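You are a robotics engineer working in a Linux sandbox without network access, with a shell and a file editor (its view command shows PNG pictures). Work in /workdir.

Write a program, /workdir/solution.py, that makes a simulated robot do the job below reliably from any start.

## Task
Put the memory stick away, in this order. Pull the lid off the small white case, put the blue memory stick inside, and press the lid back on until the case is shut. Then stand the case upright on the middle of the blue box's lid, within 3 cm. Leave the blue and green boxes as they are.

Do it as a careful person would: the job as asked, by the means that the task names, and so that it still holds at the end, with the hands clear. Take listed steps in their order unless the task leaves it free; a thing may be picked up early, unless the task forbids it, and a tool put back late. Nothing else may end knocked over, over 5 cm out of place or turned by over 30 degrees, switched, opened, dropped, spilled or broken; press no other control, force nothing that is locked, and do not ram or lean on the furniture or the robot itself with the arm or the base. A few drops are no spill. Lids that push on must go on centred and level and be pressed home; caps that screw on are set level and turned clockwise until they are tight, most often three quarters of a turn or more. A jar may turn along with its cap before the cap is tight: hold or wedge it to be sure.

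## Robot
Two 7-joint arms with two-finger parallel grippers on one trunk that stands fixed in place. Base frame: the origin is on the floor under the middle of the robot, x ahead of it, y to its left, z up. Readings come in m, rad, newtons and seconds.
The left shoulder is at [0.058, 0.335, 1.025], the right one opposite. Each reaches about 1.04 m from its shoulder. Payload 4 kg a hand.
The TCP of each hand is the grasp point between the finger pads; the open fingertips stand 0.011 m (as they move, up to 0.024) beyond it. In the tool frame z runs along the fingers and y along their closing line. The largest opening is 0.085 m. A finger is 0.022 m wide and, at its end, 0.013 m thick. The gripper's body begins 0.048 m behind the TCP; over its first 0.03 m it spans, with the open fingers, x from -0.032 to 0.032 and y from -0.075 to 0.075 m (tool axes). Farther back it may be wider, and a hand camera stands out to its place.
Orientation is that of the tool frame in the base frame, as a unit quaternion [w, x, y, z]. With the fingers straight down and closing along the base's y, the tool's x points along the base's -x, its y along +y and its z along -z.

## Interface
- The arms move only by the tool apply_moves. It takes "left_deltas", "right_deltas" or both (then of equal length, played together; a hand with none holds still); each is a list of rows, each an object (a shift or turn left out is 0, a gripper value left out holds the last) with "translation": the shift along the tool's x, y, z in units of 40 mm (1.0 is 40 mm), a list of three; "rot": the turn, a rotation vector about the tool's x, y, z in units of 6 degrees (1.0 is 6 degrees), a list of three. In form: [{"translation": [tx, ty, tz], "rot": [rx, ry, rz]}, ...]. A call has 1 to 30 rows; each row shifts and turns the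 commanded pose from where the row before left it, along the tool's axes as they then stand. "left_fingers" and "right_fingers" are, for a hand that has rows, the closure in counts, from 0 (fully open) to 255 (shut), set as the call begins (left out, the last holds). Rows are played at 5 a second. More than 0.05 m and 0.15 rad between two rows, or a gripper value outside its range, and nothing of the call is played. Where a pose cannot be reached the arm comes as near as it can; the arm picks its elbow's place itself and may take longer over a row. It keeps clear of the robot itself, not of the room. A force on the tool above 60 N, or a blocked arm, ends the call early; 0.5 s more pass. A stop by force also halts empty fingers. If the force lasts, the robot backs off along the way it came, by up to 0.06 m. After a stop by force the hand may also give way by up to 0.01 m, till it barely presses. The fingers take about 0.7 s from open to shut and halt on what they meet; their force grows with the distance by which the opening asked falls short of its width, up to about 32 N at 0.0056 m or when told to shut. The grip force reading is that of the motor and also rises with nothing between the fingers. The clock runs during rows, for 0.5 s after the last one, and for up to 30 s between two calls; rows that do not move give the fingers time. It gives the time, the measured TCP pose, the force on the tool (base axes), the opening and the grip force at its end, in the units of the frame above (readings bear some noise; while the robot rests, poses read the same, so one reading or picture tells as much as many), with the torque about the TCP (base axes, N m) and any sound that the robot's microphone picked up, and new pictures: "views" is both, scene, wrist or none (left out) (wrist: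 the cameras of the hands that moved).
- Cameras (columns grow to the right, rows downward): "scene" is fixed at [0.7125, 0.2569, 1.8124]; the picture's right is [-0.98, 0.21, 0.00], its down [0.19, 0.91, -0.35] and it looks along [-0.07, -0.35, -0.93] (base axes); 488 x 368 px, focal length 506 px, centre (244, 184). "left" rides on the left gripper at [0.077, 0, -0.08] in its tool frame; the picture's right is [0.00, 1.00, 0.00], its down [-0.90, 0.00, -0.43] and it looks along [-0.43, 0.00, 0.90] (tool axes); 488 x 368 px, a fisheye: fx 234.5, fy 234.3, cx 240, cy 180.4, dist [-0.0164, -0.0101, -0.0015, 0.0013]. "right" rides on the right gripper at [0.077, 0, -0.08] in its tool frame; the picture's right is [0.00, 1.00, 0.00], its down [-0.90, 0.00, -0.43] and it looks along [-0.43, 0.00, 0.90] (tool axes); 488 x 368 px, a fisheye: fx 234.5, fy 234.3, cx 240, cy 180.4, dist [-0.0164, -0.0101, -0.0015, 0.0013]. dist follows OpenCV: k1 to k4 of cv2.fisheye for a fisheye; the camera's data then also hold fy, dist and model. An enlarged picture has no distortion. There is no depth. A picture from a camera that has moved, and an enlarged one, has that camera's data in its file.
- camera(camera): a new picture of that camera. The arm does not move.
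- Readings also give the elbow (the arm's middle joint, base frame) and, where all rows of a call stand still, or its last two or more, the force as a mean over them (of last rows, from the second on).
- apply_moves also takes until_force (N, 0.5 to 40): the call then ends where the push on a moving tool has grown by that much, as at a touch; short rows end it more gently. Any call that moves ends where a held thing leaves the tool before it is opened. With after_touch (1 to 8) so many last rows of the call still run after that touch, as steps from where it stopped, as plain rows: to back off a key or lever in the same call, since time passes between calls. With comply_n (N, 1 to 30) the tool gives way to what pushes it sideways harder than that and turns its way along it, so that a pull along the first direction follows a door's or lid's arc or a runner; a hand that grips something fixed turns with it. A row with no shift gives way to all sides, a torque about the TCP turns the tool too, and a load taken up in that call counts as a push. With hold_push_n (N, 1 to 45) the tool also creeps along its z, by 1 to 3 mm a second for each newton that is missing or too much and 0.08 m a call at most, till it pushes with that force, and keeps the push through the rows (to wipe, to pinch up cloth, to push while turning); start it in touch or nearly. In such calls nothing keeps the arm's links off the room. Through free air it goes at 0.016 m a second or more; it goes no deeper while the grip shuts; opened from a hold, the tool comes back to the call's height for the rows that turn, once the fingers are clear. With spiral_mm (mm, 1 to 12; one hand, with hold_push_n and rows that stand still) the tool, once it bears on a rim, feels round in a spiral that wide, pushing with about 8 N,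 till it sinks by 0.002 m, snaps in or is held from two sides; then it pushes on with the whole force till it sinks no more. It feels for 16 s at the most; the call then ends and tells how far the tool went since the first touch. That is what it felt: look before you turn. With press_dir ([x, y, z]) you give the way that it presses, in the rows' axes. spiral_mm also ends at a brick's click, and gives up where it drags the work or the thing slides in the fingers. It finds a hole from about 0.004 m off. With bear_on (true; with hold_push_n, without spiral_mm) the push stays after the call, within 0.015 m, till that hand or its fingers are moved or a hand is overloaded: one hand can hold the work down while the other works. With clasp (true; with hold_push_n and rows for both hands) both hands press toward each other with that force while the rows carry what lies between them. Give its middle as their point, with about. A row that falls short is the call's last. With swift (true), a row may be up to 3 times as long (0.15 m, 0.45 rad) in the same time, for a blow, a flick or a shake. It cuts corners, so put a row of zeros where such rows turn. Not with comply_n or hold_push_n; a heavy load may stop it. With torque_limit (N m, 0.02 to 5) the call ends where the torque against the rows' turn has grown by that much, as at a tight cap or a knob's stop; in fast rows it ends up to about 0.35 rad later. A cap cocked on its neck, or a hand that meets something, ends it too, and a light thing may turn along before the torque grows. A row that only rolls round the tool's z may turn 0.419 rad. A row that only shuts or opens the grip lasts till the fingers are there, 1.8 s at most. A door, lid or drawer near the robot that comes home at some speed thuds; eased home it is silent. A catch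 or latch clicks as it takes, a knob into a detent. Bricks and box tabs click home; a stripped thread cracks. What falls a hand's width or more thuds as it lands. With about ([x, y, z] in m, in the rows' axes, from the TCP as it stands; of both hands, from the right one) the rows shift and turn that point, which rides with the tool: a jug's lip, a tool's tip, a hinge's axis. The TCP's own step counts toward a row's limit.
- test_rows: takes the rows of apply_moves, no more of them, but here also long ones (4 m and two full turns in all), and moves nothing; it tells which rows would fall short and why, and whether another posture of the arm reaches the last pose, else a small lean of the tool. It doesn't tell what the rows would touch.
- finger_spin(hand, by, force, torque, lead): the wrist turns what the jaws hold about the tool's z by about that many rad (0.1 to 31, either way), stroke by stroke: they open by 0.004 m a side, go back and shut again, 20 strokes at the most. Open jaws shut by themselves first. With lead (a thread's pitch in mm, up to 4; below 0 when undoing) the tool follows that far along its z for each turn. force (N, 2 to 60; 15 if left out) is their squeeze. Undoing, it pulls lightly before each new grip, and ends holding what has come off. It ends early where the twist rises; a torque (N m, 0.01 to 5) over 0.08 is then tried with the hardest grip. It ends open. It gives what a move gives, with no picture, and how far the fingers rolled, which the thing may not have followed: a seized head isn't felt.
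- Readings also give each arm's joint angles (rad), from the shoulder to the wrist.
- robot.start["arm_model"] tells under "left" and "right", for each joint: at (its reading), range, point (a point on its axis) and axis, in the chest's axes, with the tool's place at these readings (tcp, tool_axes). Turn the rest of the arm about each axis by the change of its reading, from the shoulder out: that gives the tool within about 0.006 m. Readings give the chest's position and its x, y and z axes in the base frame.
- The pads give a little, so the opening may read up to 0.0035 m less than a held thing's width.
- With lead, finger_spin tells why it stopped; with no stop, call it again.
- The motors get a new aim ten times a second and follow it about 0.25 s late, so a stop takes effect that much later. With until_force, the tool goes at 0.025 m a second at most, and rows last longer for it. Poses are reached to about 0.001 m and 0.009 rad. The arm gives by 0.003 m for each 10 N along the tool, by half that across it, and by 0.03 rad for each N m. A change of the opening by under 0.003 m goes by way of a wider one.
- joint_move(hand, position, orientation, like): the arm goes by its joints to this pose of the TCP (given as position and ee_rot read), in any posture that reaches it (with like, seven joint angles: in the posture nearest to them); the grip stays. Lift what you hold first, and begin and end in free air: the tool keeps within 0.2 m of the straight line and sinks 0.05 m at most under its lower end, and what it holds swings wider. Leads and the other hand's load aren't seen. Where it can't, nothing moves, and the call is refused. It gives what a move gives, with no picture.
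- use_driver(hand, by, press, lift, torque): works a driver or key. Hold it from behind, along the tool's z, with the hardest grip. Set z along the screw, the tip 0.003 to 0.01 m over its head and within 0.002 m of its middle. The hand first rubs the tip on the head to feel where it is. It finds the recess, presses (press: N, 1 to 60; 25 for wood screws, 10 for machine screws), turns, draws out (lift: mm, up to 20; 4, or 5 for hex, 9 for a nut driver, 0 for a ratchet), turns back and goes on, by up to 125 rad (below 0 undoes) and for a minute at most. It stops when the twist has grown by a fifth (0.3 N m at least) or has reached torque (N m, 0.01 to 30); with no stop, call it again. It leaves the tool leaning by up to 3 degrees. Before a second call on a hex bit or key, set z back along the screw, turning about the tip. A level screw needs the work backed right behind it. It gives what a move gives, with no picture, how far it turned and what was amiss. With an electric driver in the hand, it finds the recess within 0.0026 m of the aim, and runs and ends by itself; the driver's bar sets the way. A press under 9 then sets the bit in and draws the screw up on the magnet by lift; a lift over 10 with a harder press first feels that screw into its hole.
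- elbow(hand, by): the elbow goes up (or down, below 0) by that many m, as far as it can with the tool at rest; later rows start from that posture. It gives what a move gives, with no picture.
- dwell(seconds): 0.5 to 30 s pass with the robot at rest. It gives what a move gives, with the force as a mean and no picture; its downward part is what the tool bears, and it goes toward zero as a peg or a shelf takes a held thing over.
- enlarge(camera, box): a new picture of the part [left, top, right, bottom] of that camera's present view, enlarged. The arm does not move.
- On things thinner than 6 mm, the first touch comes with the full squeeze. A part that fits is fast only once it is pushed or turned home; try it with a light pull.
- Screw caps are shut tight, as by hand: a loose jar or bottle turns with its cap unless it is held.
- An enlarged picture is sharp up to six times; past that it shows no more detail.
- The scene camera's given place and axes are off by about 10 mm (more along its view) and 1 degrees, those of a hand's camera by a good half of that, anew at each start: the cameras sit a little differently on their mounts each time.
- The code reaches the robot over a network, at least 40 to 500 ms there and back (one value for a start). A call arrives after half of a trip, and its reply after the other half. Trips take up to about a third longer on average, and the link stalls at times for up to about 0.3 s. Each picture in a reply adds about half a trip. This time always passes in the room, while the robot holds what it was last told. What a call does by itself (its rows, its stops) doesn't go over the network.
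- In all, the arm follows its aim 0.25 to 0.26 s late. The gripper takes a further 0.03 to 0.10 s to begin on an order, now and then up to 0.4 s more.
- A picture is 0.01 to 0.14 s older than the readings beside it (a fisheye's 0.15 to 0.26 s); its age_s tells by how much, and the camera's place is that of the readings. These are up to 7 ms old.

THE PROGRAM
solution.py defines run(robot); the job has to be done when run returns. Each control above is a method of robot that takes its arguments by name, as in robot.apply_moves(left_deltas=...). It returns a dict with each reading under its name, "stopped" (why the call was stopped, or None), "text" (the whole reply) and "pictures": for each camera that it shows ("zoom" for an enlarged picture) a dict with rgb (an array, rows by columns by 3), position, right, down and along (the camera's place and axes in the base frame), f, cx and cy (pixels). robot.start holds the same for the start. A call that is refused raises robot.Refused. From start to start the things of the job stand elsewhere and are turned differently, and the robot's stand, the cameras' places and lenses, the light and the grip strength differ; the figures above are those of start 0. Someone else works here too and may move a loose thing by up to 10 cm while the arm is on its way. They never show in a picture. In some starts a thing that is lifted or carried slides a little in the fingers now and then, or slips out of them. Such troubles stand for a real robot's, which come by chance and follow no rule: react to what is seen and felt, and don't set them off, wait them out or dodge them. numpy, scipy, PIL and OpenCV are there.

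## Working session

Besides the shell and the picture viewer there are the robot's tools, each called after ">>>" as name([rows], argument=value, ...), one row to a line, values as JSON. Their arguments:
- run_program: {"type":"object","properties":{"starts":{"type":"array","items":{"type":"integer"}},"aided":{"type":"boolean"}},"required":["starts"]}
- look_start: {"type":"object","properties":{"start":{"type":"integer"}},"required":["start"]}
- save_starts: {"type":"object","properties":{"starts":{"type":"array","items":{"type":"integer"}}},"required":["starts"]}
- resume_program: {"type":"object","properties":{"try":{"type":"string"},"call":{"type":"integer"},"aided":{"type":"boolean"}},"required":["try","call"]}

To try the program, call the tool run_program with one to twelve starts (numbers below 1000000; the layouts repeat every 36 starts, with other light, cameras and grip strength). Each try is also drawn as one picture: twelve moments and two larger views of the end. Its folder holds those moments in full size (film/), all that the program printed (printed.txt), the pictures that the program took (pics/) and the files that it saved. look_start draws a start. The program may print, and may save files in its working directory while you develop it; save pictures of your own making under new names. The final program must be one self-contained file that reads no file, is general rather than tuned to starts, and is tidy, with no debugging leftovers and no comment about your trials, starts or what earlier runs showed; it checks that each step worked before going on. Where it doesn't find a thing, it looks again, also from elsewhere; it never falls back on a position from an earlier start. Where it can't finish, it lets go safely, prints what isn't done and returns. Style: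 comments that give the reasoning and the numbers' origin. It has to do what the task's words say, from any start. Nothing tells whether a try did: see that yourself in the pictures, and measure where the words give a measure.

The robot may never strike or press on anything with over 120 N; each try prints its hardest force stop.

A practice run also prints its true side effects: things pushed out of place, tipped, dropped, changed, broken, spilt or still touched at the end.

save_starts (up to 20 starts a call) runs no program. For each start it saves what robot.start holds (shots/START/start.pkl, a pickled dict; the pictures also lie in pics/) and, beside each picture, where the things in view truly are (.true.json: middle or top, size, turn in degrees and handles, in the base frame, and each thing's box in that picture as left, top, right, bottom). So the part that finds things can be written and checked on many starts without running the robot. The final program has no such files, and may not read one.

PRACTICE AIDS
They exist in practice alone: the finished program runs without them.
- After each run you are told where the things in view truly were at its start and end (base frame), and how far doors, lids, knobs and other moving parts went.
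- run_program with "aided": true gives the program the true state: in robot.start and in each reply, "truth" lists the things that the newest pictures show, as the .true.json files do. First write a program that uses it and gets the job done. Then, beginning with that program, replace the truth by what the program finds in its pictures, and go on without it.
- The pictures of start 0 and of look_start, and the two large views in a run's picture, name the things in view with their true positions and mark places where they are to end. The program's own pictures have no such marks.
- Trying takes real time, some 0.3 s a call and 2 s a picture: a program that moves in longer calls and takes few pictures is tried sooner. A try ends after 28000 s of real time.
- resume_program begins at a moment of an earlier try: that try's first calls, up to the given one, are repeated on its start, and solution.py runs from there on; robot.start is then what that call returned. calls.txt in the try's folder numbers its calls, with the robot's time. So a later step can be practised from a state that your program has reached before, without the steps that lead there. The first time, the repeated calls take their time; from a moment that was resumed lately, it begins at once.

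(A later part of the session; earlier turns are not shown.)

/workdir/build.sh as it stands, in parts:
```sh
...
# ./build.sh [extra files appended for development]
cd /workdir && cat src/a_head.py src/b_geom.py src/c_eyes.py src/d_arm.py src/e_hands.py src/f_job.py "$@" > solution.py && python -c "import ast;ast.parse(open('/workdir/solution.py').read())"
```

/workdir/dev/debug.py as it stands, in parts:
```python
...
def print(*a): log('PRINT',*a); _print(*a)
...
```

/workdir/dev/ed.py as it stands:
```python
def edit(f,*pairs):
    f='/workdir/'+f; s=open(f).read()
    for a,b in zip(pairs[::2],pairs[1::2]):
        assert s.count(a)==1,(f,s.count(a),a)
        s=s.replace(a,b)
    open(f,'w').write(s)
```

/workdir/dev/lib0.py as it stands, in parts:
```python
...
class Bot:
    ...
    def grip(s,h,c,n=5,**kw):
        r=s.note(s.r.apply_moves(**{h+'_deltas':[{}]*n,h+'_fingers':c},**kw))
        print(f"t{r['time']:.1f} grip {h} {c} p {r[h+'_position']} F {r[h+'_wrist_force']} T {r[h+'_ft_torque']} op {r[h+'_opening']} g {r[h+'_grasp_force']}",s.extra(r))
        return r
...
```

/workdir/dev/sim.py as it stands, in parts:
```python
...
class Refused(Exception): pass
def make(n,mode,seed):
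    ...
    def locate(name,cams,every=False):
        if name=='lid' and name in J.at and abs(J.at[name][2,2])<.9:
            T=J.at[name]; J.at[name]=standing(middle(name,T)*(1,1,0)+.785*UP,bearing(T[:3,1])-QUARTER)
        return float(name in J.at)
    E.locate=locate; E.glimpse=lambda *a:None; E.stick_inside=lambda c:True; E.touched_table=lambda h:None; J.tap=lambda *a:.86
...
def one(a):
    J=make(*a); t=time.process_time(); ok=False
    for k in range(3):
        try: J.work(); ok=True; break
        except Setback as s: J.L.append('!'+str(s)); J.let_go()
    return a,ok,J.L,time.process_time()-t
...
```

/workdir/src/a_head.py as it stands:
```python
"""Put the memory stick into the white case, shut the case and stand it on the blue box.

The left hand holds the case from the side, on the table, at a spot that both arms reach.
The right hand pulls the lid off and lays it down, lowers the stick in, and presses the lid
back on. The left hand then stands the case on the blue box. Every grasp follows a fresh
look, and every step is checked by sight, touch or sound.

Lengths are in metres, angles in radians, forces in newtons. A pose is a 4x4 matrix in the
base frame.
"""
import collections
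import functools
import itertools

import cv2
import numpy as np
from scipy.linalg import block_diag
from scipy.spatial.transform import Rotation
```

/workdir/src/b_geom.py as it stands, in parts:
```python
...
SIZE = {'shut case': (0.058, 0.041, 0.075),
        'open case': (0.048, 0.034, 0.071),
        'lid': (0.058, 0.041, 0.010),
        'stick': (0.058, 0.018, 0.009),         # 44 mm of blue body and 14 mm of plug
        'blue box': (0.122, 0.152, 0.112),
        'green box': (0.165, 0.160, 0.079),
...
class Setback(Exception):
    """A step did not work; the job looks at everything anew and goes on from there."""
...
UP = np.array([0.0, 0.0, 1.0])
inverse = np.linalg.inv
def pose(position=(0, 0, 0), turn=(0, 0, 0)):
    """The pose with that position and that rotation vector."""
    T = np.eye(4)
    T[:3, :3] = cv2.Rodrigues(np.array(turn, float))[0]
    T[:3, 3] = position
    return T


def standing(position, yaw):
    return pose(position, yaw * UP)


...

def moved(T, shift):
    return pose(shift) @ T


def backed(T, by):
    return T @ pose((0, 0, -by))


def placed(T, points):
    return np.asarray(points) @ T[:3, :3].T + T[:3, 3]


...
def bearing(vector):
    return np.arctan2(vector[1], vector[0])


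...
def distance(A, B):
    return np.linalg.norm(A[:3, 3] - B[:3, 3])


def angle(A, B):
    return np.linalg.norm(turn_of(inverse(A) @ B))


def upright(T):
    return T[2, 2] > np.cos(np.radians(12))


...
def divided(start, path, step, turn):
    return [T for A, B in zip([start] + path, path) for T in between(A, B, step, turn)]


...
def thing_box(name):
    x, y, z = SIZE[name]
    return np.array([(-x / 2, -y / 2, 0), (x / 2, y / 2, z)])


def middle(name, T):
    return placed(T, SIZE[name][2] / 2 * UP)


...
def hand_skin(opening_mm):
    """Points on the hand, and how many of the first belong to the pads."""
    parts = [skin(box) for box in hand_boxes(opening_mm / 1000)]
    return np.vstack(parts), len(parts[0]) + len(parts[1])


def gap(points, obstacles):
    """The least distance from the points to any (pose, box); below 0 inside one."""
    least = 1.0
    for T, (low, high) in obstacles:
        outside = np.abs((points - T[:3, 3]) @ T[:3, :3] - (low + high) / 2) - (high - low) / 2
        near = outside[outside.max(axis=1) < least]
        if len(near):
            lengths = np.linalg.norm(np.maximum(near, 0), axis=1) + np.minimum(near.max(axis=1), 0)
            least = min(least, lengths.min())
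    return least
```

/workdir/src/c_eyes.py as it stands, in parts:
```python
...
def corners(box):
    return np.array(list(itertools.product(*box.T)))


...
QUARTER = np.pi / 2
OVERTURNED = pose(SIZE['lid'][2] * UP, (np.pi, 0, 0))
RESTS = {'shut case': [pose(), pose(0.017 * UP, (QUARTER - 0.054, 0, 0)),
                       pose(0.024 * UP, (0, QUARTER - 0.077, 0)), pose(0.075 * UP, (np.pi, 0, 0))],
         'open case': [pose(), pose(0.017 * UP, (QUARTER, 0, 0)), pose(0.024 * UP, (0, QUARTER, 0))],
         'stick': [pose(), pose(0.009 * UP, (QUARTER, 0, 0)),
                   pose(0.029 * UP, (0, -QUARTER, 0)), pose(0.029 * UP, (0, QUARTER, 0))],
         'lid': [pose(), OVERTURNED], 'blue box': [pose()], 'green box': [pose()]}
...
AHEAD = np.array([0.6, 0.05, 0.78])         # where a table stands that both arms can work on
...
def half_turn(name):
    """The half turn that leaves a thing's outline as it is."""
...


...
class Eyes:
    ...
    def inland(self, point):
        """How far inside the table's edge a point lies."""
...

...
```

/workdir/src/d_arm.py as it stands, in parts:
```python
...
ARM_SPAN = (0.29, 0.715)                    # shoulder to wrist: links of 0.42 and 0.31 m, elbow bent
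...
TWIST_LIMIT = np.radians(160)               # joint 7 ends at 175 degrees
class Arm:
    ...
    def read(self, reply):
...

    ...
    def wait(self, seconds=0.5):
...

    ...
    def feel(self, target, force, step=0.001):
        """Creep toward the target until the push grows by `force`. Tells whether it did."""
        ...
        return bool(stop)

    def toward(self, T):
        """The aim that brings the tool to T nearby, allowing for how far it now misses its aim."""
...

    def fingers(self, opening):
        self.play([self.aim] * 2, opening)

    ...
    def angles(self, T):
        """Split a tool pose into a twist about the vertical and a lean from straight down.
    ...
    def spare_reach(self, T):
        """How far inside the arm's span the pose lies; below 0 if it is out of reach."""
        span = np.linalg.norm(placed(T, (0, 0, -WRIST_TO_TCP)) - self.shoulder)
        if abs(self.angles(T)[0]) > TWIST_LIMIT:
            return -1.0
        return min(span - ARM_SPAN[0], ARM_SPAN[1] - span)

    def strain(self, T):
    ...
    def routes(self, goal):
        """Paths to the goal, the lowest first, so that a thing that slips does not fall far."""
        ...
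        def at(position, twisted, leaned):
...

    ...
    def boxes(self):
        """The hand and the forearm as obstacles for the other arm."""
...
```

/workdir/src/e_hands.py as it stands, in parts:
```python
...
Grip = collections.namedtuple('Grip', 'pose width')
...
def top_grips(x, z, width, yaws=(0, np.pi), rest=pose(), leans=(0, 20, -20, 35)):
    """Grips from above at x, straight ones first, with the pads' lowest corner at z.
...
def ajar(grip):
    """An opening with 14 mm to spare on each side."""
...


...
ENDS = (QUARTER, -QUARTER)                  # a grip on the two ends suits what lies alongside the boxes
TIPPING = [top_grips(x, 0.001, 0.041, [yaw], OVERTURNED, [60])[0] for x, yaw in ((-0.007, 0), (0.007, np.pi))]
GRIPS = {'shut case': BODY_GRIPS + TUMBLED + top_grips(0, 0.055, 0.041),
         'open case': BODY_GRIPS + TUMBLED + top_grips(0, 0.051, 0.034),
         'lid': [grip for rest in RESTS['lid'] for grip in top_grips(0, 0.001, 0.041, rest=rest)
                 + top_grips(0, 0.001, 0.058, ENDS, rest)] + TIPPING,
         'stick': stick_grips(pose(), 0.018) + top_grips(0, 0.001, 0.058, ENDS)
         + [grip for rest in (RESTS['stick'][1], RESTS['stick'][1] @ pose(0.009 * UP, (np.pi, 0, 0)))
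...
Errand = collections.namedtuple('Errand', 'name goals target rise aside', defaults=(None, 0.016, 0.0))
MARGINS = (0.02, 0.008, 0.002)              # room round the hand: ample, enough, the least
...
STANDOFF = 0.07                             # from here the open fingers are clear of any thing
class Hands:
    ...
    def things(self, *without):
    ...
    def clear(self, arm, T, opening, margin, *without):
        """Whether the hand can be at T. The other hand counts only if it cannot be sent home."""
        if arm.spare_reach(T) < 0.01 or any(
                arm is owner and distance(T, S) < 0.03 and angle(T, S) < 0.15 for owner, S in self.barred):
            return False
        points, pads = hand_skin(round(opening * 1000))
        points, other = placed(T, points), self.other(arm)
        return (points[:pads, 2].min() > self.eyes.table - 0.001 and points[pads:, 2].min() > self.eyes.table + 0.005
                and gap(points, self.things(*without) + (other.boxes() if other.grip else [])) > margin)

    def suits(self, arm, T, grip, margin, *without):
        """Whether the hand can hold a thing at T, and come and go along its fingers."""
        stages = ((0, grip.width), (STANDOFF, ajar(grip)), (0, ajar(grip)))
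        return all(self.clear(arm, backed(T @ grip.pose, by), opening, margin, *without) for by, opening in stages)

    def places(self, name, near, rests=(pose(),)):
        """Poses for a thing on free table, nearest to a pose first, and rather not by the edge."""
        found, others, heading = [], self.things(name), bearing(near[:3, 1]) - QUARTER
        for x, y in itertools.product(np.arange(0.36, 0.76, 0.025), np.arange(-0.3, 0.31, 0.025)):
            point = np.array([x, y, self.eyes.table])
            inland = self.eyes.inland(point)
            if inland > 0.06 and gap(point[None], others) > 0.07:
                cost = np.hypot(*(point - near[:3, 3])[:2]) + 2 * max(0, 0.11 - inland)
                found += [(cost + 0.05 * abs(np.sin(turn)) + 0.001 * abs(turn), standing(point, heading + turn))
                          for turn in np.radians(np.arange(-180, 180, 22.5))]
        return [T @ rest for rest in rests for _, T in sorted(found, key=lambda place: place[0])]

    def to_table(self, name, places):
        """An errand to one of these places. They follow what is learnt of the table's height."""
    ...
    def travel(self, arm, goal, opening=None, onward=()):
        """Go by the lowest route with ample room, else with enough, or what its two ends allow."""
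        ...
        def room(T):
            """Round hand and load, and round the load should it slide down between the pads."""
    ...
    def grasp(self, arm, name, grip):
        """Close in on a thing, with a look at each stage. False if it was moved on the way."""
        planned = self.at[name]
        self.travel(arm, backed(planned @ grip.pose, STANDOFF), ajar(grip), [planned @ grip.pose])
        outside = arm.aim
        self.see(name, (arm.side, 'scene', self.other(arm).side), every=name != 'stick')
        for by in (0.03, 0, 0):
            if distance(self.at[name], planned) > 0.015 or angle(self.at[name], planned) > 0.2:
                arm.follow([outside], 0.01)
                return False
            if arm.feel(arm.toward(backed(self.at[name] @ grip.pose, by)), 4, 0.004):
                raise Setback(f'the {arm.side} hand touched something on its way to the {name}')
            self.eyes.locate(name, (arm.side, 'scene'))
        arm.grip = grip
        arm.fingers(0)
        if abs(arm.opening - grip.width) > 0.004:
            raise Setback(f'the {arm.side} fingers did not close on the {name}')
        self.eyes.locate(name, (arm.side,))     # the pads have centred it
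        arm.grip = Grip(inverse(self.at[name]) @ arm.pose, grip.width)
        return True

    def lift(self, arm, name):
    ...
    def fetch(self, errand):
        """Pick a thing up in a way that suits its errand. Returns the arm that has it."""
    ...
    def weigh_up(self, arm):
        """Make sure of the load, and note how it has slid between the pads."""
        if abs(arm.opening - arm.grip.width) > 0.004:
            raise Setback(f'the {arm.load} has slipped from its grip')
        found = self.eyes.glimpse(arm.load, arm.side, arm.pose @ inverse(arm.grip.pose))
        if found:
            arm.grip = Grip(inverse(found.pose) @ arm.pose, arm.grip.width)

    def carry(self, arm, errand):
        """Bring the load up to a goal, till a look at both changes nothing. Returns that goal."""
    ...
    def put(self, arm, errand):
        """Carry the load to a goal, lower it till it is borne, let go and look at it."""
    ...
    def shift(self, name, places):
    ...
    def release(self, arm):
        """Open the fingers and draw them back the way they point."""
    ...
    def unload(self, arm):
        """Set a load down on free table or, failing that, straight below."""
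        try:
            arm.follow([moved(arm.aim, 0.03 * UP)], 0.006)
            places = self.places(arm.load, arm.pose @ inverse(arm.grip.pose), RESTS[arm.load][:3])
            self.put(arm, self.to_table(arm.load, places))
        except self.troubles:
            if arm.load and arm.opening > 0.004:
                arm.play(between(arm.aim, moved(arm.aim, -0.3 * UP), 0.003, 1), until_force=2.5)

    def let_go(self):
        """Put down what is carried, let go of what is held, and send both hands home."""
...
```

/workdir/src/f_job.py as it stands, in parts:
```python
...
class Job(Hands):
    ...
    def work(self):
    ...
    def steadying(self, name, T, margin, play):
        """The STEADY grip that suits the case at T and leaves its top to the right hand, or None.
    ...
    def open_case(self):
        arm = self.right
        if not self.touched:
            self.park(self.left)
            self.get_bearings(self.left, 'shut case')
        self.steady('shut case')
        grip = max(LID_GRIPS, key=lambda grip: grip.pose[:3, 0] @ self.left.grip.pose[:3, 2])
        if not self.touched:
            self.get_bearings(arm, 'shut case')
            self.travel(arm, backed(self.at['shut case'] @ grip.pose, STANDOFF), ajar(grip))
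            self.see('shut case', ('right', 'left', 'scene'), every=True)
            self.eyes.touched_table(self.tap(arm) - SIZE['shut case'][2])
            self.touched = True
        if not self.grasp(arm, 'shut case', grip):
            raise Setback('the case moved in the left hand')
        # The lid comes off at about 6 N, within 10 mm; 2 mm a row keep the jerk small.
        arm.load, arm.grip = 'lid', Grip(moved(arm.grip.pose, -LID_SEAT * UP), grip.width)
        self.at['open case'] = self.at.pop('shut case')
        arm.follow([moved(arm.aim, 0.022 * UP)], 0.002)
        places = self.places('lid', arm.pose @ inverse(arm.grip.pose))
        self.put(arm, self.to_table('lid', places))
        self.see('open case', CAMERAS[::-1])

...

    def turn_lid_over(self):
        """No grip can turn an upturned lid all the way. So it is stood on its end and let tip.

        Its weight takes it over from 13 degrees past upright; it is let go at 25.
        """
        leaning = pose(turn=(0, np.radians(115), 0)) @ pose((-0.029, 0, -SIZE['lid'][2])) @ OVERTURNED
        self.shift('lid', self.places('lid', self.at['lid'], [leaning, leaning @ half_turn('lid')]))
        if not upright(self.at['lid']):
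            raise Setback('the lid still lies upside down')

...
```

```bash
cd /workdir/dev && cat > t15.py <<'EOF'
from sim import *
J=make(19,'plain',0)
g=J.goal
def goal(arm,grip,e,m):
    r=g(arm,grip,e,m)
    if r is None and e.name=='lid':
        print('no goal; at:',{k:(np.round(T[:3,3],3).tolist(),round(np.degrees(bearing(T[:3,0])))) for k,T in J.at.items()})
        print('grip',np.round(grip.pose,3),grip.width, 'left grip',J.left.grip is not None)
        P=e.goals(arm,grip); print(len(P))
        for T in P[:200:16]:
            S=T@grip.pose; pts,pads=hand_skin(41); p=placed(S,pts)
            print(np.round(T[:3,3],3),round(np.degrees(bearing(T[:3,0]))),'reach %.3f'%arm.spare_reach(S),'low %.4f %.4f'%(p[:pads,2].min()-.785,p[pads:,2].min()-.785),'gap %.3f'%gap(p,J.things('lid')), [J.clear(arm,backed(S,b),o,.002,'lid') for b,o in((0,.041),(.07,.069),(0,.069))])
        raise SystemExit
    return r
J.goal=goal
try: J.work()
finally: print(J.L)
EOF
OMP_NUM_THREADS=1 timeout 300 python t15.py
```

```text
no goal; at: {'blue box': ([0.896, -0.013, 0.864], 112), 'green box': ([0.901, -0.033, 0.785], 112), 'button': ([0.946, 0.321, 0.785], 0), 'stick': ([0.574, 0.092, 0.785], 98), 'open case': ([0.66, -0.075, 0.785], 84)}
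grip [[-1.     0.     0.     0.   ]
 [ 0.     1.     0.     0.   ]
 [ 0.     0.    -1.     0.023]
 [ 0.     0.     0.     1.   ]] 0.041 left grip True
720
[0.66  0.025 0.785] 84 reach 0.007 low 0.0010 0.0410 gap 0.024 [False, False, False]
[0.66  0.05  0.785] -96 reach -0.006 low 0.0010 0.0410 gap 0.039 [False, False, False]
[0.66  0.05  0.785] 62 reach -0.006 low 0.0010 0.0410 gap 0.030 [False, False, False]
[0.71  0.025 0.785] -51 reach -0.036 low 0.0010 0.0410 gap 0.017 [False, False, False]
[0.71  0.05  0.785] -73 reach -0.048 low 0.0010 0.0410 gap 0.027 [False, False, False]
[0.685 0.05  0.785] -51 reach -0.027 low 0.0010 0.0410 gap 0.042 [False, False, False]
[0.66  0.075 0.785] -73 reach -0.019 low 0.0010 0.0410 gap 0.037 [False, False, False]
[0.66  0.05  0.785] 174 reach -0.006 low 0.0010 0.0410 gap 0.025 [False, False, False]
[0.71  0.05  0.785] -163 reach -0.048 low 0.0010 0.0410 gap 0.017 [False, False, False]
[ 0.735 -0.15   0.785] -73 reach 0.007 low 0.0010 0.0410 gap 0.028 [False, False, False]
[0.71  0.075 0.785] -51 reach -0.061 low 0.0010 0.0410 gap 0.053 [False, False, False]
[0.66  0.125 0.785] 84 reach -0.048 low 0.0010 0.0410 gap 0.041 [False, False, False]
[0.71  0.1   0.785] -118 reach -0.074 low 0.0010 0.0410 gap 0.047 [False, False, False]
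['l:shut #1', 'l:shut #', 'r:shut #']
```

```bash
cd /workdir/dev && cat > t16.py <<'EOF'
from sim import *
for n in (19,0,5,17):
    J=make(n,'plain',0)
    print(n,np.round(cv2.approxPolyDP(J.eyes.table_outline,.01,True)[:,0],2).tolist())
J=make(19,'plain',0)
for x in np.arange(0.36, 0.76, 0.025)[::-1]:
    print('%.3f'%x,' '.join('%3d'%(100*J.eyes.inland((x,y))) for y in np.arange(0.3,-0.31,-0.05)))
EOF
OMP_NUM_THREADS=1 timeout 300 python t16.py
```

```text
19 [[0.8999999761581421, 0.5600000023841858], [1.059999942779541, 0.4000000059604645], [1.1699999570846558, -0.4699999988079071], [1.0, -0.5199999809265137], [0.4099999964237213, 0.05999999865889549]]
0 [[0.5299999713897705, 0.2800000011920929], [1.1699999570846558, 0.15000000596046448], [1.1399999856948853, -0.6399999856948853], [0.3700000047683716, 0.10999999940395355]]
5 [[0.36000001430511475, 0.05999999865889549], [0.6200000047683716, 0.3400000035762787], [1.059999942779541, 0.36000001430511475], [1.1200000047683716, 0.3100000023841858], [1.2300000190734863, -0.4399999976158142], [0.8999999761581421, -0.46000000834465027]]
17 [[0.8600000143051147, 0.5099999904632568], [1.2200000286102295, 0.17000000178813934], [0.9300000071525574, -0.550000011920929], [0.3700000047683716, 0.0]]
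0.735   6  10  13  17  20  22  18  15  11   7   4   0  -2
0.710   4   8  11  15  18  20  16  13   9   6   2   0  -4
0.685   2   6   9  13  17  18  15  11   7   4   0  -2  -6
0.660   1   4   8  11  15  16  13   9   6   2   0  -4  -8
0.635   0   2   6   9  13  15  11   7   4   0  -2  -6  -9
0.610  -2   1   4   8  11  13   9   6   2   0  -4  -7 -11
0.585  -4   0   2   6   9  11   7   4   0  -2  -6  -9 -13
0.560  -5  -2   1   4   8   9   6   2   0  -4  -7 -11 -15
0.535  -7  -4   0   2   6   7   4   0  -2  -6  -9 -13 -16
0.510  -9  -5  -2   1   4   6   2   0  -4  -7 -11 -15 -18
0.485 -11  -7  -4   0   2   4   0  -2  -6  -9 -13 -16 -20
0.460 -13  -9  -6  -2   0   2   0  -4  -7 -11 -15 -18 -22
0.435 -14 -11  -7  -4   0   0  -2  -6  -9 -13 -16 -20 -23
0.410 -16 -13  -9  -6  -2   0  -4  -7 -11 -14 -18 -22 -25
0.385 -18 -14 -11  -7  -4  -3  -6  -9 -13 -16 -20 -23 -27
0.360 -20 -16 -13  -9  -6  -5  -8 -11 -15 -18 -22 -25 -29
```

View /workdir/shots/19/pics/000_scene.png

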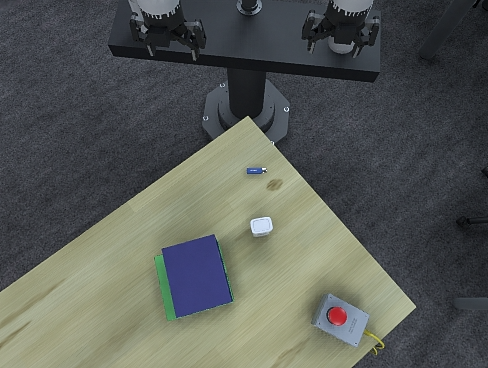

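```bash
cd /workdir/dev && cat > e1.py <<'EOF'
from ed import edit
edit('src/e_hands.py',
'''        if arm.spare_reach(T) < 0.01 or any(
                arm is owner and distance(T, S) < 0.03 and angle(T, S) < 0.15 for owner, S in self.barred):
            return False
        points, pads = hand_skin(round(opening * 1000))
        points, other = placed(T, points), self.other(arm)
        return (points[:pads, 2].min() > self.eyes.table - 0.001 and points[pads:, 2].min() > self.eyes.table + 0.005
                and gap(points, self.things(*without) + (other.boxes() if other.grip else [])) > margin)
''','''        points, pads = hand_skin(round(opening * 1000))
        heights = points @ T[2, :3] + T[2, 3] - self.eyes.table
        if heights[:pads].min() < -0.001 or heights[pads:].min() < 0.005 or arm.spare_reach(T) < 0.01:
            return False
        if any(arm is owner and distance(T, S) < 0.03 and angle(T, S) < 0.15 for owner, S in self.barred):
            return False
        other = self.other(arm)
        return gap(placed(T, points), self.things(*without) + (other.boxes() if other.grip else [])) > margin
''',
'''        """Poses for a thing on free table, nearest to a pose first, and rather not by the edge."""
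''','''        """Poses for a thing on the table, nearest to a pose first, but rather not by the edge or crowded.

        No loose thing reaches farther than 0.036 m from its middle, so 0.05 m is the least room.
        """
''',
'''            inland = self.eyes.inland(point)
            if inland > 0.06 and gap(point[None], others) > 0.07:
                cost = np.hypot(*(point - near[:3, 3])[:2]) + 2 * max(0, 0.11 - inland)
''','''            inland, room = self.eyes.inland(point), gap(point[None], others)
            if min(inland, room) > 0.05:
                cost = np.hypot(*(point - near[:3, 3])[:2]) + 2 * max(0, 0.11 - inland) + 5 * max(0, 0.075 - room)
''')
edit('src/d_arm.py',
'''        if abs(self.angles(T)[0]) > TWIST_LIMIT:
            return -1.0
        return min(span - ARM_SPAN[0], ARM_SPAN[1] - span)
''','''        spare = min(span - ARM_SPAN[0], ARM_SPAN[1] - span)
        return -1.0 if spare > -0.02 and abs(self.angles(T)[0]) > TWIST_LIMIT else spare
''')
EOF
python e1.py; cat > t17.py <<'EOF'
from sim import *
import cProfile,pstats,signal
def h(*a): raise KeyboardInterrupt
signal.signal(signal.SIGALRM,h); signal.alarm(60)
J=make(int(sys.argv[1]),sys.argv[2],int(sys.argv[3])); p=cProfile.Profile(); p.enable()
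try: J.work()
except BaseException as e: print('EXC',repr(e))
p.disable(); print(J.L); pstats.Stats(p).sort_stats('cumtime').print_stats(16)
EOF
OMP_NUM_THREADS=1 timeout 200 python t17.py 0 lid 0 | cut -c1-150 | grep -v '^$'; OMP_NUM_THREADS=1 timeout 200 python sim.py plain 1 19
```

```text
EXC Setback('the left arm finds no free way')
['lid at [ 0.641 -0.099] yaw -166 z -1.0', 'l:lid#33']
         3930201 function calls (3930199 primitive calls) in 18.910 seconds
   Ordered by: cumulative time
   List reduced from 214 to 16 due to restriction <16>
   ncalls  tottime  percall  cumtime  percall filename:lineno(function)
        1    0.000    0.000   18.910   18.910 <string>:1242(work)
        1    0.000    0.000   18.269   18.269 <string>:1405(close_case)
        1    0.001    0.001   18.269   18.269 <string>:1395(turn_lid_over)
        1    0.000    0.000   18.051   18.051 <string>:1185(shift)
        1    0.000    0.000   17.421   17.421 <string>:1130(fetch)
        1    0.003    0.003   16.867   16.867 <string>:988(plan)
       42    0.005    0.000   16.659    0.397 <string>:982(goal)
       42    0.041    0.001   11.889    0.283 {built-in method builtins.next}
       44    0.504    0.011   11.847    0.269 <string>:985(<genexpr>)
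   115648    0.746    0.000   11.774    0.000 <string>:956(suits)
   115736    0.132    0.000   11.729    0.000 {built-in method builtins.all}
   231390    1.294    0.000   10.576    0.000 <string>:959(<genexpr>)
   240660    1.904    0.000    7.398    0.000 <string>:43(pose)
       42    0.650    0.015    4.765    0.113 <string>:979(<lambda>)
   115743    2.814    0.000    4.665    0.000 <string>:945(clear)
   115747    0.760    0.000    4.627    0.000 <string>:64(backed)
plain 1 of 1 cpu mean 15 max 15
  19 19 True 15s l:shut #1 l:shut # r:shut # l:stick#0 l:open # r:lid#1
```

```bash
cd /workdir/dev && cat > e2.py <<'EOF'
from ed import edit
edit('src/b_geom.py',
'''def moved(T, shift):
    return pose(shift) @ T


def backed(T, by):
    return T @ pose((0, 0, -by))
''','''def moved(T, shift):
    T = T.copy()
    T[:3, 3] += shift
    return T


def backed(T, by):
    return moved(T, -by * T[:3, 2])
''')
EOF
python e2.py; cat > t18.py <<'EOF'
from sim import *
J=make(int(sys.argv[1]),'lid',int(sys.argv[2])); print(J.L, J.at['open case'][:2,3])
leaning = pose(turn=(0, np.radians(115), 0)) @ pose((-0.029, 0, -SIZE['lid'][2])) @ OVERTURNED
print(np.round(leaning,3)); print(np.round(placed(leaning,corners(thing_box('lid'))),3))
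for i,g in enumerate(TIPPING):
    print('start',np.round(OVERTURNED@g.pose,3)[:3])
    for L in(leaning,leaning@half_turn('lid')):
        T=L@g.pose; pts,pads=hand_skin(41); p=placed(T,pts)
        print(i,'fingers',np.round(T[:3,2],2),'camera',np.round(T[:3,0],2),'low',p[:pads,2].min().round(4),p[pads:,2].min().round(4))
    for arm in (J.left,J.right):
        T=J.at['lid']@g.pose
        print(arm.side,'tw %.0f'%np.degrees(arm.angles(T)[0]),'reach %.3f'%arm.spare_reach(T),[J.suits(arm,J.at['lid'],g,m,'lid') for m in MARGINS])
EOF
OMP_NUM_THREADS=1 timeout 200 python t18.py 0 0
```

```text
['lid at [ 0.641 -0.099] yaw -166 z -1.0'] [0.535 0.075]
[[-0.423  0.    -0.906  0.012]
 [ 0.    -1.    -0.     0.   ]
 [-0.906 -0.     0.423  0.026]
 [ 0.     0.     0.     1.   ]]
[[ 0.025  0.02   0.053]
 [ 0.015  0.02   0.057]
 [ 0.025 -0.02   0.053]
 [ 0.015 -0.02   0.057]
 [-0.     0.02   0.   ]
 [-0.009  0.02   0.004]
 [ 0.    -0.02   0.   ]
 [-0.009 -0.02   0.004]]
start [[ 0.5   -0.     0.866 -0.026]
 [ 0.    -1.    -0.     0.   ]
 [ 0.866  0.    -0.5    0.021]]
0 fingers [-0.82 -0.   -0.57] camera [ 0.57  0.   -0.82] low 0.0234 0.0109
0 fingers [-0.09 -0.    1.  ] camera [1.   0.   0.09] low -0.0211 -0.3549
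left tw -131 reach -0.229 [False, False, False]
right tw 172 reach -0.209 [False, False, False]
start [[-0.5    0.    -0.866  0.026]
 [ 0.     1.     0.    -0.   ]
 [ 0.866  0.    -0.5    0.021]]
1 fingers [-0.09  0.    1.  ] camera [1.   0.   0.09] low -0.0211 -0.3549
1 fingers [-0.82 -0.   -0.57] camera [ 0.57  0.   -0.82] low 0.0234 0.0109
left tw 52 reach 0.126 [True, True, True]
right tw -9 reach 0.056 [False, False, False]
```

```bash
cd /workdir/dev && cat > e3.py <<'EOF'
from ed import edit
edit('src/e_hands.py',
'''TIPPING = [top_grips(x, 0.001, 0.041, [yaw], OVERTURNED, [60])[0] for x, yaw in ((-0.007, 0), (0.007, np.pi))]
''','',
'''top_grips(0, 0.001, 0.058, ENDS, rest)] + TIPPING,''','''top_grips(0, 0.001, 0.058, ENDS, rest)],''',
'''            if arm.feel(arm.toward(backed(self.at[name] @ grip.pose, by)), 4, 0.004):
                raise Setback(f'the {arm.side} hand touched something on its way to the {name}')
            self.eyes.locate(name, (arm.side, 'scene'))
        arm.grip = grip
        arm.fingers(0)
        if abs(arm.opening - grip.width) > 0.004:
            raise Setback(f'the {arm.side} fingers did not close on the {name}')
        self.eyes.locate(name, (arm.side,))     # the pads have centred it
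        arm.grip = Grip(inverse(self.at[name]) @ arm.pose, grip.width)
        return True
''','''            self.reach(arm, name, backed(self.at[name] @ grip.pose, by))
            self.eyes.locate(name, (arm.side, 'scene'))
        self.pinch(arm, name, grip)
        self.eyes.locate(name, (arm.side,))     # the pads have centred it
        arm.grip = Grip(inverse(self.at[name]) @ arm.pose, grip.width)
        return True

    def reach(self, arm, name, T):
        if arm.feel(arm.toward(T), 4, 0.004):
            raise Setback(f'the {arm.side} hand touched something on its way to the {name}')

    def pinch(self, arm, name, grip):
        arm.grip = grip
        arm.fingers(0)
        if abs(arm.opening - grip.width) > 0.004:
            self.release(arm)
            raise Setback(f'the {arm.side} fingers did not close on the {name}')

    def take_over(self, arm):
        """Take the other hand's load from it in the air, with the grip that twists the wrist least."""
        giver = self.other(arm)
        name, T = giver.load, giver.held()
        grips = [grip for grip in GRIPS[name] if self.suits(arm, T, grip, MARGINS[1])]
        if not grips:
            raise Setback(f'the {arm.side} hand cannot take over the {name}')
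        grip = min(grips, key=lambda grip: abs(arm.angles(T @ grip.pose)[0]) - 5 * grip.pose[2, 2] ** 2)
        self.travel(arm, backed(T @ grip.pose, STANDOFF), ajar(grip), [T @ grip.pose])
        giver.wait()
        self.weigh_up(giver)
        self.reach(arm, name, giver.held() @ grip.pose)
        self.pinch(arm, name, grip)
        self.release(giver)
        arm.load = name
''',
'''arm.side, arm.pose @ inverse(arm.grip.pose))''','''arm.side, arm.held())''',
'''self.places(arm.load, arm.pose @ inverse(arm.grip.pose), RESTS''','''self.places(arm.load, arm.held(), RESTS''')
edit('src/d_arm.py',
'''    def fingers(self, opening):''','''    def held(self):
        """The pose of the thing between the pads."""
        return self.pose @ inverse(self.grip.pose)

    def fingers(self, opening):''')
edit('src/f_job.py',
'''        places = self.places('lid', arm.pose @ inverse(arm.grip.pose))
        self.put(arm, self.to_table('lid', places))
''','''        self.put(arm, self.to_table('lid', self.places('lid', arm.held())))
''',
'''    def turn_lid_over(self):
        """No grip can turn an upturned lid all the way. So it is stood on its end and let tip.

        Its weight takes it over from 13 degrees past upright; it is let go at 25.
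        """
        leaning = pose(turn=(0, np.radians(115), 0)) @ pose((-0.029, 0, -SIZE['lid'][2])) @ OVERTURNED
        self.shift('lid', self.places('lid', self.at['lid'], [leaning, leaning @ half_turn('lid')]))
        if not upright(self.at['lid']):
''','''    def held_out(self, arm, grip):
        """The lid's top toward the other hand, the camera uppermost, and both hands above the case."""
        rolls = [pose(turn=(-arm.inward * QUARTER, 0, 0)) @ pose(turn=k * QUARTER * UP) for k in range(4)]
        facing = max(rolls, key=lambda T: (T @ grip.pose)[2, 0])
        return [moved(facing, (AHEAD[0] - nearer, AHEAD[1], self.eyes.table + 0.17)) for nearer in (0, 0.05)]

    def turn_lid_over(self):
        """No one grip can turn an upturned lid all the way, so each hand turns it half of it."""
        self.let_go()
        lay, errand = self.at['lid'], Errand('lid', self.held_out)
        giver = self.fetch(errand)
        self.carry(giver, errand)
        self.take_over(self.other(giver))
        self.put(self.other(giver), self.to_table('lid', self.places('lid', lay)))
        if not upright(self.at['lid']):
''')
EOF
python e3.py; python - <<'EOF'
s=open('/workdir/dev/sim.py').read()
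s=s.replace('''        if name=='lid' and name in J.at and abs(J.at[name][2,2])<.9:
            T=J.at[name]; J.at[name]=standing(middle(name,T)*(1,1,0)+.785*UP,bearing(T[:3,1])-QUARTER)
''','')
open('/workdir/dev/sim.py','w').write(s)
EOF
OMP_NUM_THREADS=1 timeout 550 python sim.py lid 1 0,1,2,3,4,5,6,7,8,9,10,11
```

```text
Traceback (most recent call last):
  File "/workdir/dev/sim.py", line 51, in <module>
    R=mp.Pool(2).map(one,jobs,1); print(mode,sum(r[1] for r in R),'of',len(R),'cpu mean %.0f max %.0f'%(np.mean([r[3] for r in R]),max(r[3] for r in R)))
                                             ~~~^^^^^^^^^^^^^^^^^
  File "/workdir/dev/sim.py", line 51, in <genexpr>
    R=mp.Pool(2).map(one,jobs,1); print(mode,sum(r[1] for r in R),'of',len(R),'cpu mean %.0f max %.0f'%(np.mean([r[3] for r in R]),max(r[3] for r in R)))
                                                 ~^^^
TypeError: 'NoneType' object is not subscriptable
```

```bash
cd /workdir/dev; ps aux | grep -c "sim.py"; sed -i 's/R=mp.Pool(2).map(one,jobs,1);/P=mp.Pool(2); R=P.map(one,jobs,1); P.close();/' sim.py; OMP_NUM_THREADS=1 timeout 200 python t17.py 0 lid 0 | cut -c1-150 | grep -v '^$' | head -14
```

```text
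1
['lid at [ 0.641 -0.099] yaw -166 z -1.0', 'r:lid#17', 'l:open #', 'r:lid#0']
         764347 function calls (764194 primitive calls) in 11.398 seconds
   Ordered by: cumulative time
   List reduced from 228 to 16 due to restriction <16>
   ncalls  tottime  percall  cumtime  percall filename:lineno(function)
        1    0.000    0.000   11.398   11.398 <string>:1270(work)
    14/11    0.002    0.000   10.445    0.950 <string>:1027(travel)
       28    0.004    0.000   10.092    0.360 <string>:1052(<genexpr>)
      363    0.005    0.000    9.850    0.027 {built-in method builtins.all}
     2984    5.044    0.002    9.146    0.003 <string>:163(gap)
     1284    0.007    0.000    8.960    0.007 <string>:1054(<genexpr>)
     1214    0.054    0.000    8.953    0.007 <string>:1048(free)
     1242    0.069    0.000    8.935    0.007 <string>:1040(room)
        4    0.001    0.000    7.858    1.964 <string>:1181(carry)
```

```bash
cd /workdir/dev && time OMP_NUM_THREADS=1 timeout 550 python sim.py lid 1 0,1,2,3,4,5,6,7,8,9,10,11 2>&1 | tail -20
```

```text
Traceback (most recent call last):
  File "/workdir/dev/sim.py", line 51, in <module>
    P=mp.Pool(2); R=P.map(one,jobs,1); P.close(); print(mode,sum(r[1] for r in R),'of',len(R),'cpu mean %.0f max %.0f'%(np.mean([r[3] for r in R]),max(r[3] for r in R)))
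                                                             ~~~^^^^^^^^^^^^^^^^^
  File "/workdir/dev/sim.py", line 51, in <genexpr>
    P=mp.Pool(2); R=P.map(one,jobs,1); P.close(); print(mode,sum(r[1] for r in R),'of',len(R),'cpu mean %.0f max %.0f'%(np.mean([r[3] for r in R]),max(r[3] for r in R)))
                                                                 ~^^^
TypeError: 'NoneType' object is not subscriptable
real	1m14.731s
user	2m14.660s
sys	0m0.479s
```

```bash
cd /workdir/dev && tail -14 sim.py; OMP_NUM_THREADS=1 python - <<'EOF'
from sim import *
import sim
print(sim.one((1,'lid',1)))
EOF
```

```text
    J.grasp=grasp; return J
def one(a):
    J=make(*a); t=time.process_time(); ok=False
    for k in range(3):
        try: J.work(); ok=True; break
        except Setback as s: J.L.append('!'+str(s)); J.let_go()
    return a,ok,J.L,time.process_time()-t
if __name__=='__main__':
    import multiprocessing as mp
    for mode in sys.argv[1].split(','):
        jobs=[(n,mode,n+100*k) for n in (map(int,sys.argv[3].split(',')) if len(sys.argv)>3 else range(36)) for k in range(int(sys.argv[2]))]
        P=mp.Pool(2); R=P.map(one,jobs,1); P.close(); print(mode,sum(r[1] for r in R),'of',len(R),'cpu mean %.0f max %.0f'%(np.mean([r[3] for r in R]),max(r[3] for r in R)))
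        for a,ok,L,t in R:
            if not ok or any(l[0] in'!U' for l in L) or len(sys.argv)>3: print(' ',a[0],a[2],ok,'%.0fs'%t,' '.join(dict.fromkeys(L))[:230])Traceback (most recent call last):
  File "<stdin>", line 3, in <module>
  File "/workdir/dev/sim.py", line 42, in one
    J=make(*a); t=time.process_time(); ok=False
  File "/workdir/dev/sim.py", line 25, in make
    J.at['open case']=J.at.pop('shut case'); J.at['lid']=pose((.6,-.03,.785)); J.at['open case']=next(T for T in J.places('open case',J.at['open case']) if J.steadying('open case',T,.03,.3)); del J.at['stick']
                                                                                                 ~~~~^^^^^^^^^^^^^^^^^^^^^^^^^^^^^^^^^^^^^^^^^^^^^^^^^^^^^^^^^^^^^^^^^^^^^^^^^^^^^^^^^^^^^^^^^
StopIteration
```

```bash
cd /workdir/dev && cat > e4.py <<'EOF'
from ed import edit
edit('src/b_geom.py',
'''    """The least distance from the points to any (pose, box); below 0 inside one."""
    least = 1.0
    for T, (low, high) in obstacles:
        outside = np.abs((points - T[:3, 3]) @ T[:3, :3] - (low + high) / 2) - (high - low) / 2
        near = outside[outside.max(axis=1) < least]
        if len(near):
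            lengths = np.linalg.norm(np.maximum(near, 0), axis=1) + np.minimum(near.max(axis=1), 0)
            least = min(least, lengths.min())
    return least
''','''    """The least distance from the points to any (pose, box): below 0 inside one, 0.1 at most."""
    least = 0.1
    for T, (low, high) in obstacles:
        outside = np.abs(T[:3, :3].T @ points.T - placed(inverse(T), (0, 0, 0)) ...
''')
EOF
python - <<'EOF'
from ed import edit
edit('src/b_geom.py',
'''    """The least distance from the points to any (pose, box); below 0 inside one."""
    least = 1.0
    for T, (low, high) in obstacles:
        outside = np.abs((points - T[:3, 3]) @ T[:3, :3] - (low + high) / 2) - (high - low) / 2
        near = outside[outside.max(axis=1) < least]
        if len(near):
            lengths = np.linalg.norm(np.maximum(near, 0), axis=1) + np.minimum(near.max(axis=1), 0)
            least = min(least, lengths.min())
    return least
''','''    """The least distance from the points to any (pose, box): below 0 inside one, 0.1 at most."""
    least, columns = 0.1, np.ascontiguousarray(points.T)
    for T, (low, high) in obstacles:
        centre = placed(T, (low + high) / 2)
        outside = np.abs(T[:3, :3].T @ (columns - centre[:, None])) - (high - low)[:, None] / 2
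        near = outside[:, outside.max(axis=0) < least]
        if near.size:
            lengths = np.linalg.norm(np.maximum(near, 0), axis=0) + np.minimum(near.max(axis=0), 0)
            least = min(least, lengths.min())
    return least
''')
edit('dev/sim.py',"J.at['lid']=pose((.6,-.03,.785)); J.at['open case']=next(T for T in J.places('open case',J.at['open case']) if J.steadying('open case',T,.03,.3)); del J.at['stick']",
"del J.at['stick']; J.at['open case']=next(T for T in J.places('open case',J.at['open case']) if J.steadying('open case',T,.03,.3)); J.at['lid']=moved(J.at['open case'],(.02,-.06,0))")
EOF
time OMP_NUM_THREADS=1 timeout 550 python sim.py lid 1 2>&1 | tail -20
```

```text
lid 35 of 36 cpu mean 7 max 9
  9 9 True 9s lid at [ 0.716 -0.099] yaw -158 z -1.0 r:lid#19 !the right arm finds no free way r:lid#25 l:open # r:lid#0
  14 14 False 3s lid at [ 0.647 -0.02 ] yaw -179 z -1.0 !no hand can take the lid where it has to go
  21 21 True 9s lid at [0.639 0.072] yaw -34 z -1.0 r:lid#18 !the right arm finds no free way l:lid#24 l:open # r:lid#1
real	2m13.829s
user	4m15.061s
sys	0m0.677s
```

```bash
cd /workdir/dev && (OMP_NUM_THREADS=1 timeout 2000 python sim.py moved,stick,tumbled,open,plain 1 > sim1.txt 2>&1 &) ; cat > t19.py <<'EOF'
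from sim import *
J=make(int(sys.argv[1]),sys.argv[2],int(sys.argv[3]))
P=lambda T:'%s az %.0f pitch %.0f'%(np.round(T[:3,3],3),np.degrees(bearing(T[:3,0]+T[:3,2])),np.degrees(np.arcsin(np.clip(-T[2,2],-1,1))))
def state(): print({k:(np.round(T[:3,3],3).tolist(),round(np.degrees(bearing(T[:3,0])))) for k,T in J.at.items()})
state()
t=J.travel
def travel(arm,goal,*a,**k):
    try: t(arm,goal,*a,**k)
    except Setback:
        print('FAILED',arm.side,'from',P(arm.aim),'tw %.0f'%np.degrees(arm.angles(arm.aim)[0]),'to',P(goal),'tw %.0f'%np.degrees(arm.angles(goal)[0]),'load',arm.load,'reach %.3f %.3f'%(arm.spare_reach(arm.aim),arm.spare_reach(goal))); state()
        for path in list(arm.routes(goal))[:40:3]:
            pts=hand_skin(round(arm.opening*1000))[0]
            print('  z %.2f'%max(T[2,3] for T in path),'reach %.3f'%min(arm.spare_reach(T) for T in path[3:-1]),'gap %.3f'%min(gap(placed(T,pts),J.things()) for T in divided(arm.aim,path,.02,.15)),'other %.3f'%min(gap(placed(T,pts),J.other(arm).boxes()) for T in divided(arm.aim,path,.02,.15)))
        raise
J.travel=travel
try: J.work()
except Setback as s: print('!',s); state()
print(J.L)
EOF
for a in "14 lid 14" "9 lid 9" "21 lid 21"; do OMP_NUM_THREADS=1 python t19.py $a; done
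```

```text
{'blue box': ([0.79, -0.049, 0.864], 112), 'green box': ([0.795, -0.069, 0.785], 112), 'button': ([0.84, 0.285, 0.785], 0), 'open case': ([0.585, 0.025, 0.785], 107), 'lid': ([0.647, -0.02, 0.795], -179)}
! no hand can take the lid where it has to go
{'blue box': ([0.79, -0.049, 0.864], 112), 'green box': ([0.795, -0.069, 0.785], 112), 'button': ([0.84, 0.285, 0.785], 0), 'open case': ([0.585, 0.025, 0.785], 107), 'lid': ([0.647, -0.02, 0.795], -179)}
['lid at [ 0.647 -0.02 ] yaw -179 z -1.0']
{'blue box': ([0.825, -0.013, 0.864], 112), 'green box': ([0.83, -0.033, 0.785], 112), 'button': ([0.875, 0.321, 0.785], 0), 'open case': ([0.585, 0.025, 0.785], 107), 'lid': ([0.716, -0.099, 0.795], -158)}
FAILED right from [ 0.709 -0.102  0.826] az 22 pitch 70 tw 3 to [0.492 0.05  0.826] az 180 pitch 70 tw 138 load lid reach 0.122 0.045
{'blue box': ([0.825, -0.013, 0.864], 112), 'green box': ([0.83, -0.033, 0.785], 112), 'button': ([0.875, 0.321, 0.785], 0), 'open case': ([0.585, 0.025, 0.785], 107)}
  z 0.83 reach 0.045 gap -0.017 other 0.100
  z 0.83 reach 0.045 gap -0.016 other 0.100
  z 0.85 reach -0.085 gap -0.037 other 0.100
  z 0.87 reach 0.038 gap -0.010 other 0.100
  z 0.90 reach 0.032 gap 0.003 other 0.100
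  z 0.90 reach 0.032 gap 0.003 other 0.100
  z 0.93 reach -0.100 gap -0.015 other 0.100
  z 0.97 reach 0.012 gap 0.003 other 0.100
  z 1.01 reach -0.002 gap 0.003 other 0.100
  z 1.01 reach -0.002 gap 0.003 other 0.100
  z 1.05 reach -0.137 gap 0.003 other 0.100
  z 1.09 reach -0.036 gap 0.003 other 0.100
  z 1.13 reach -0.056 gap 0.003 other 0.100
  z 1.13 reach -0.056 gap 0.003 other 0.100
! the right arm finds no free way
{'blue box': ([0.825, -0.013, 0.864], 112), 'green box': ([0.83, -0.033, 0.785], 112), 'button': ([0.875, 0.321, 0.785], 0), 'open case': ([0.585, 0.025, 0.785], 107)}
['lid at [ 0.716 -0.099] yaw -158 z -1.0', 'r:lid#19']
{'blue box': ([0.79, 0.022, 0.864], 112), 'green box': ([0.795, 0.002, 0.785], 112), 'button': ([0.84, 0.356, 0.785], 0), 'open case': ([0.535, 0.1, 0.785], 107), 'lid': ([0.639, 0.072, 0.795], -34)}
FAILED right from [0.633 0.076 0.826] az -34 pitch 70 tw -70 to [ 0.567 -0.003  0.826] az 158 pitch 70 tw 124 load lid reach 0.031 0.035
{'blue box': ([0.79, 0.022, 0.864], 112), 'green box': ([0.795, 0.002, 0.785], 112), 'button': ([0.84, 0.356, 0.785], 0), 'open case': ([0.535, 0.1, 0.785], 107)}
  z 0.83 reach 0.035 gap 0.003 other 0.085
  z 0.83 reach 0.035 gap 0.005 other 0.085
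  z 0.85 reach -0.061 gap -0.024 other 0.085
  z 0.87 reach 0.029 gap 0.005 other 0.085
  z 0.90 reach 0.022 gap 0.005 other 0.085
  z 0.90 reach 0.022 gap 0.005 other 0.085
  z 0.93 reach -0.077 gap -0.006 other 0.085
  z 0.97 reach 0.003 gap 0.005 other 0.085
  z 1.01 reach -0.011 gap 0.005 other 0.085
  z 1.01 reach -0.011 gap 0.005 other 0.085
  z 1.05 reach -0.114 gap 0.005 other 0.085
  z 1.09 reach -0.045 gap 0.005 other 0.085
  z 1.13 reach -0.064 gap 0.005 other 0.085
  z 1.13 reach -0.064 gap 0.005 other 0.085
! the right arm finds no free way
{'blue box': ([0.79, 0.022, 0.864], 112), 'green box': ([0.795, 0.002, 0.785], 112), 'button': ([0.84, 0.356, 0.785], 0), 'open case': ([0.535, 0.1, 0.785], 107)}
['lid at [0.639 0.072] yaw -34 z -1.0', 'r:lid#18']
```

```bash
cd /workdir/dev && sleep 420; cat sim1.txt
```

```text
moved 36 of 36 cpu mean 9 max 13
stick 36 of 36 cpu mean 10 max 12
tumbled 27 of 36 cpu mean 4 max 9
  0 0 True 4s shut case at [0.737 0.11 ] yaw -59 z 0.1 l:shut #3 !the left arm finds no free way l:shut #1
  3 3 True 6s shut case at [0.627 0.032] yaw 135 z 0.1 l:shut #19 !the left arm finds no free way r:shut #7
  11 11 False 9s shut case at [0.636 0.156] yaw -55 z 0.1 l:shut #16 !the left arm finds no free way
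  12 12 False 3s shut case at [0.625 0.21 ] yaw -3 z 0.1 !no hand can take the shut case where it has to go
  13 13 False 3s shut case at [0.783 0.156] yaw 25 z 0.1 !no hand can take the shut case where it has to go
  14 14 False 3s shut case at [0.706 0.057] yaw -129 z 0.1 !no hand can take the shut case where it has to go
  15 15 False 3s shut case at [0.679 0.219] yaw -49 z 0.1 !no hand can take the shut case where it has to go
  16 16 False 3s shut case at [0.653 0.142] yaw 55 z 0.1 !no hand can take the shut case where it has to go
  17 17 True 5s shut case at [0.687 0.071] yaw -172 z 0.1 l:shut #3 !the left arm finds no free way
  19 19 False 8s shut case at [0.73  0.206] yaw -44 z 0.1 l:shut #16 !the left arm finds no free way
  20 20 True 7s shut case at [0.631 0.042] yaw 115 z 0.1 l:shut #19 !the left arm finds no free way r:shut #7
  23 23 True 5s shut case at [0.714 0.22 ] yaw -26 z 0.1 l:shut #7 !the left arm finds no free way l:shut #1
  24 24 False 4s shut case at [0.704 0.127] yaw -101 z 0.1 r:shut #3 !the right arm finds no free way !the shut case is nowhere to be seen
  25 25 True 6s shut case at [ 0.607 -0.05 ] yaw 62 z 0.1 r:shut #19 !the right arm finds no free way l:shut #7
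  27 27 False 3s shut case at [0.715 0.084] yaw 46 z 0.1 !no hand can take the shut case where it has to go
  28 28 True 4s shut case at [0.71  0.162] yaw -54 z 0.1 l:shut #3 !the left arm finds no free way l:shut #1
  35 35 True 3s shut case at [0.643 0.042] yaw -99 z 0.1 r:shut #3 !the right arm finds no free way l:shut #1
```

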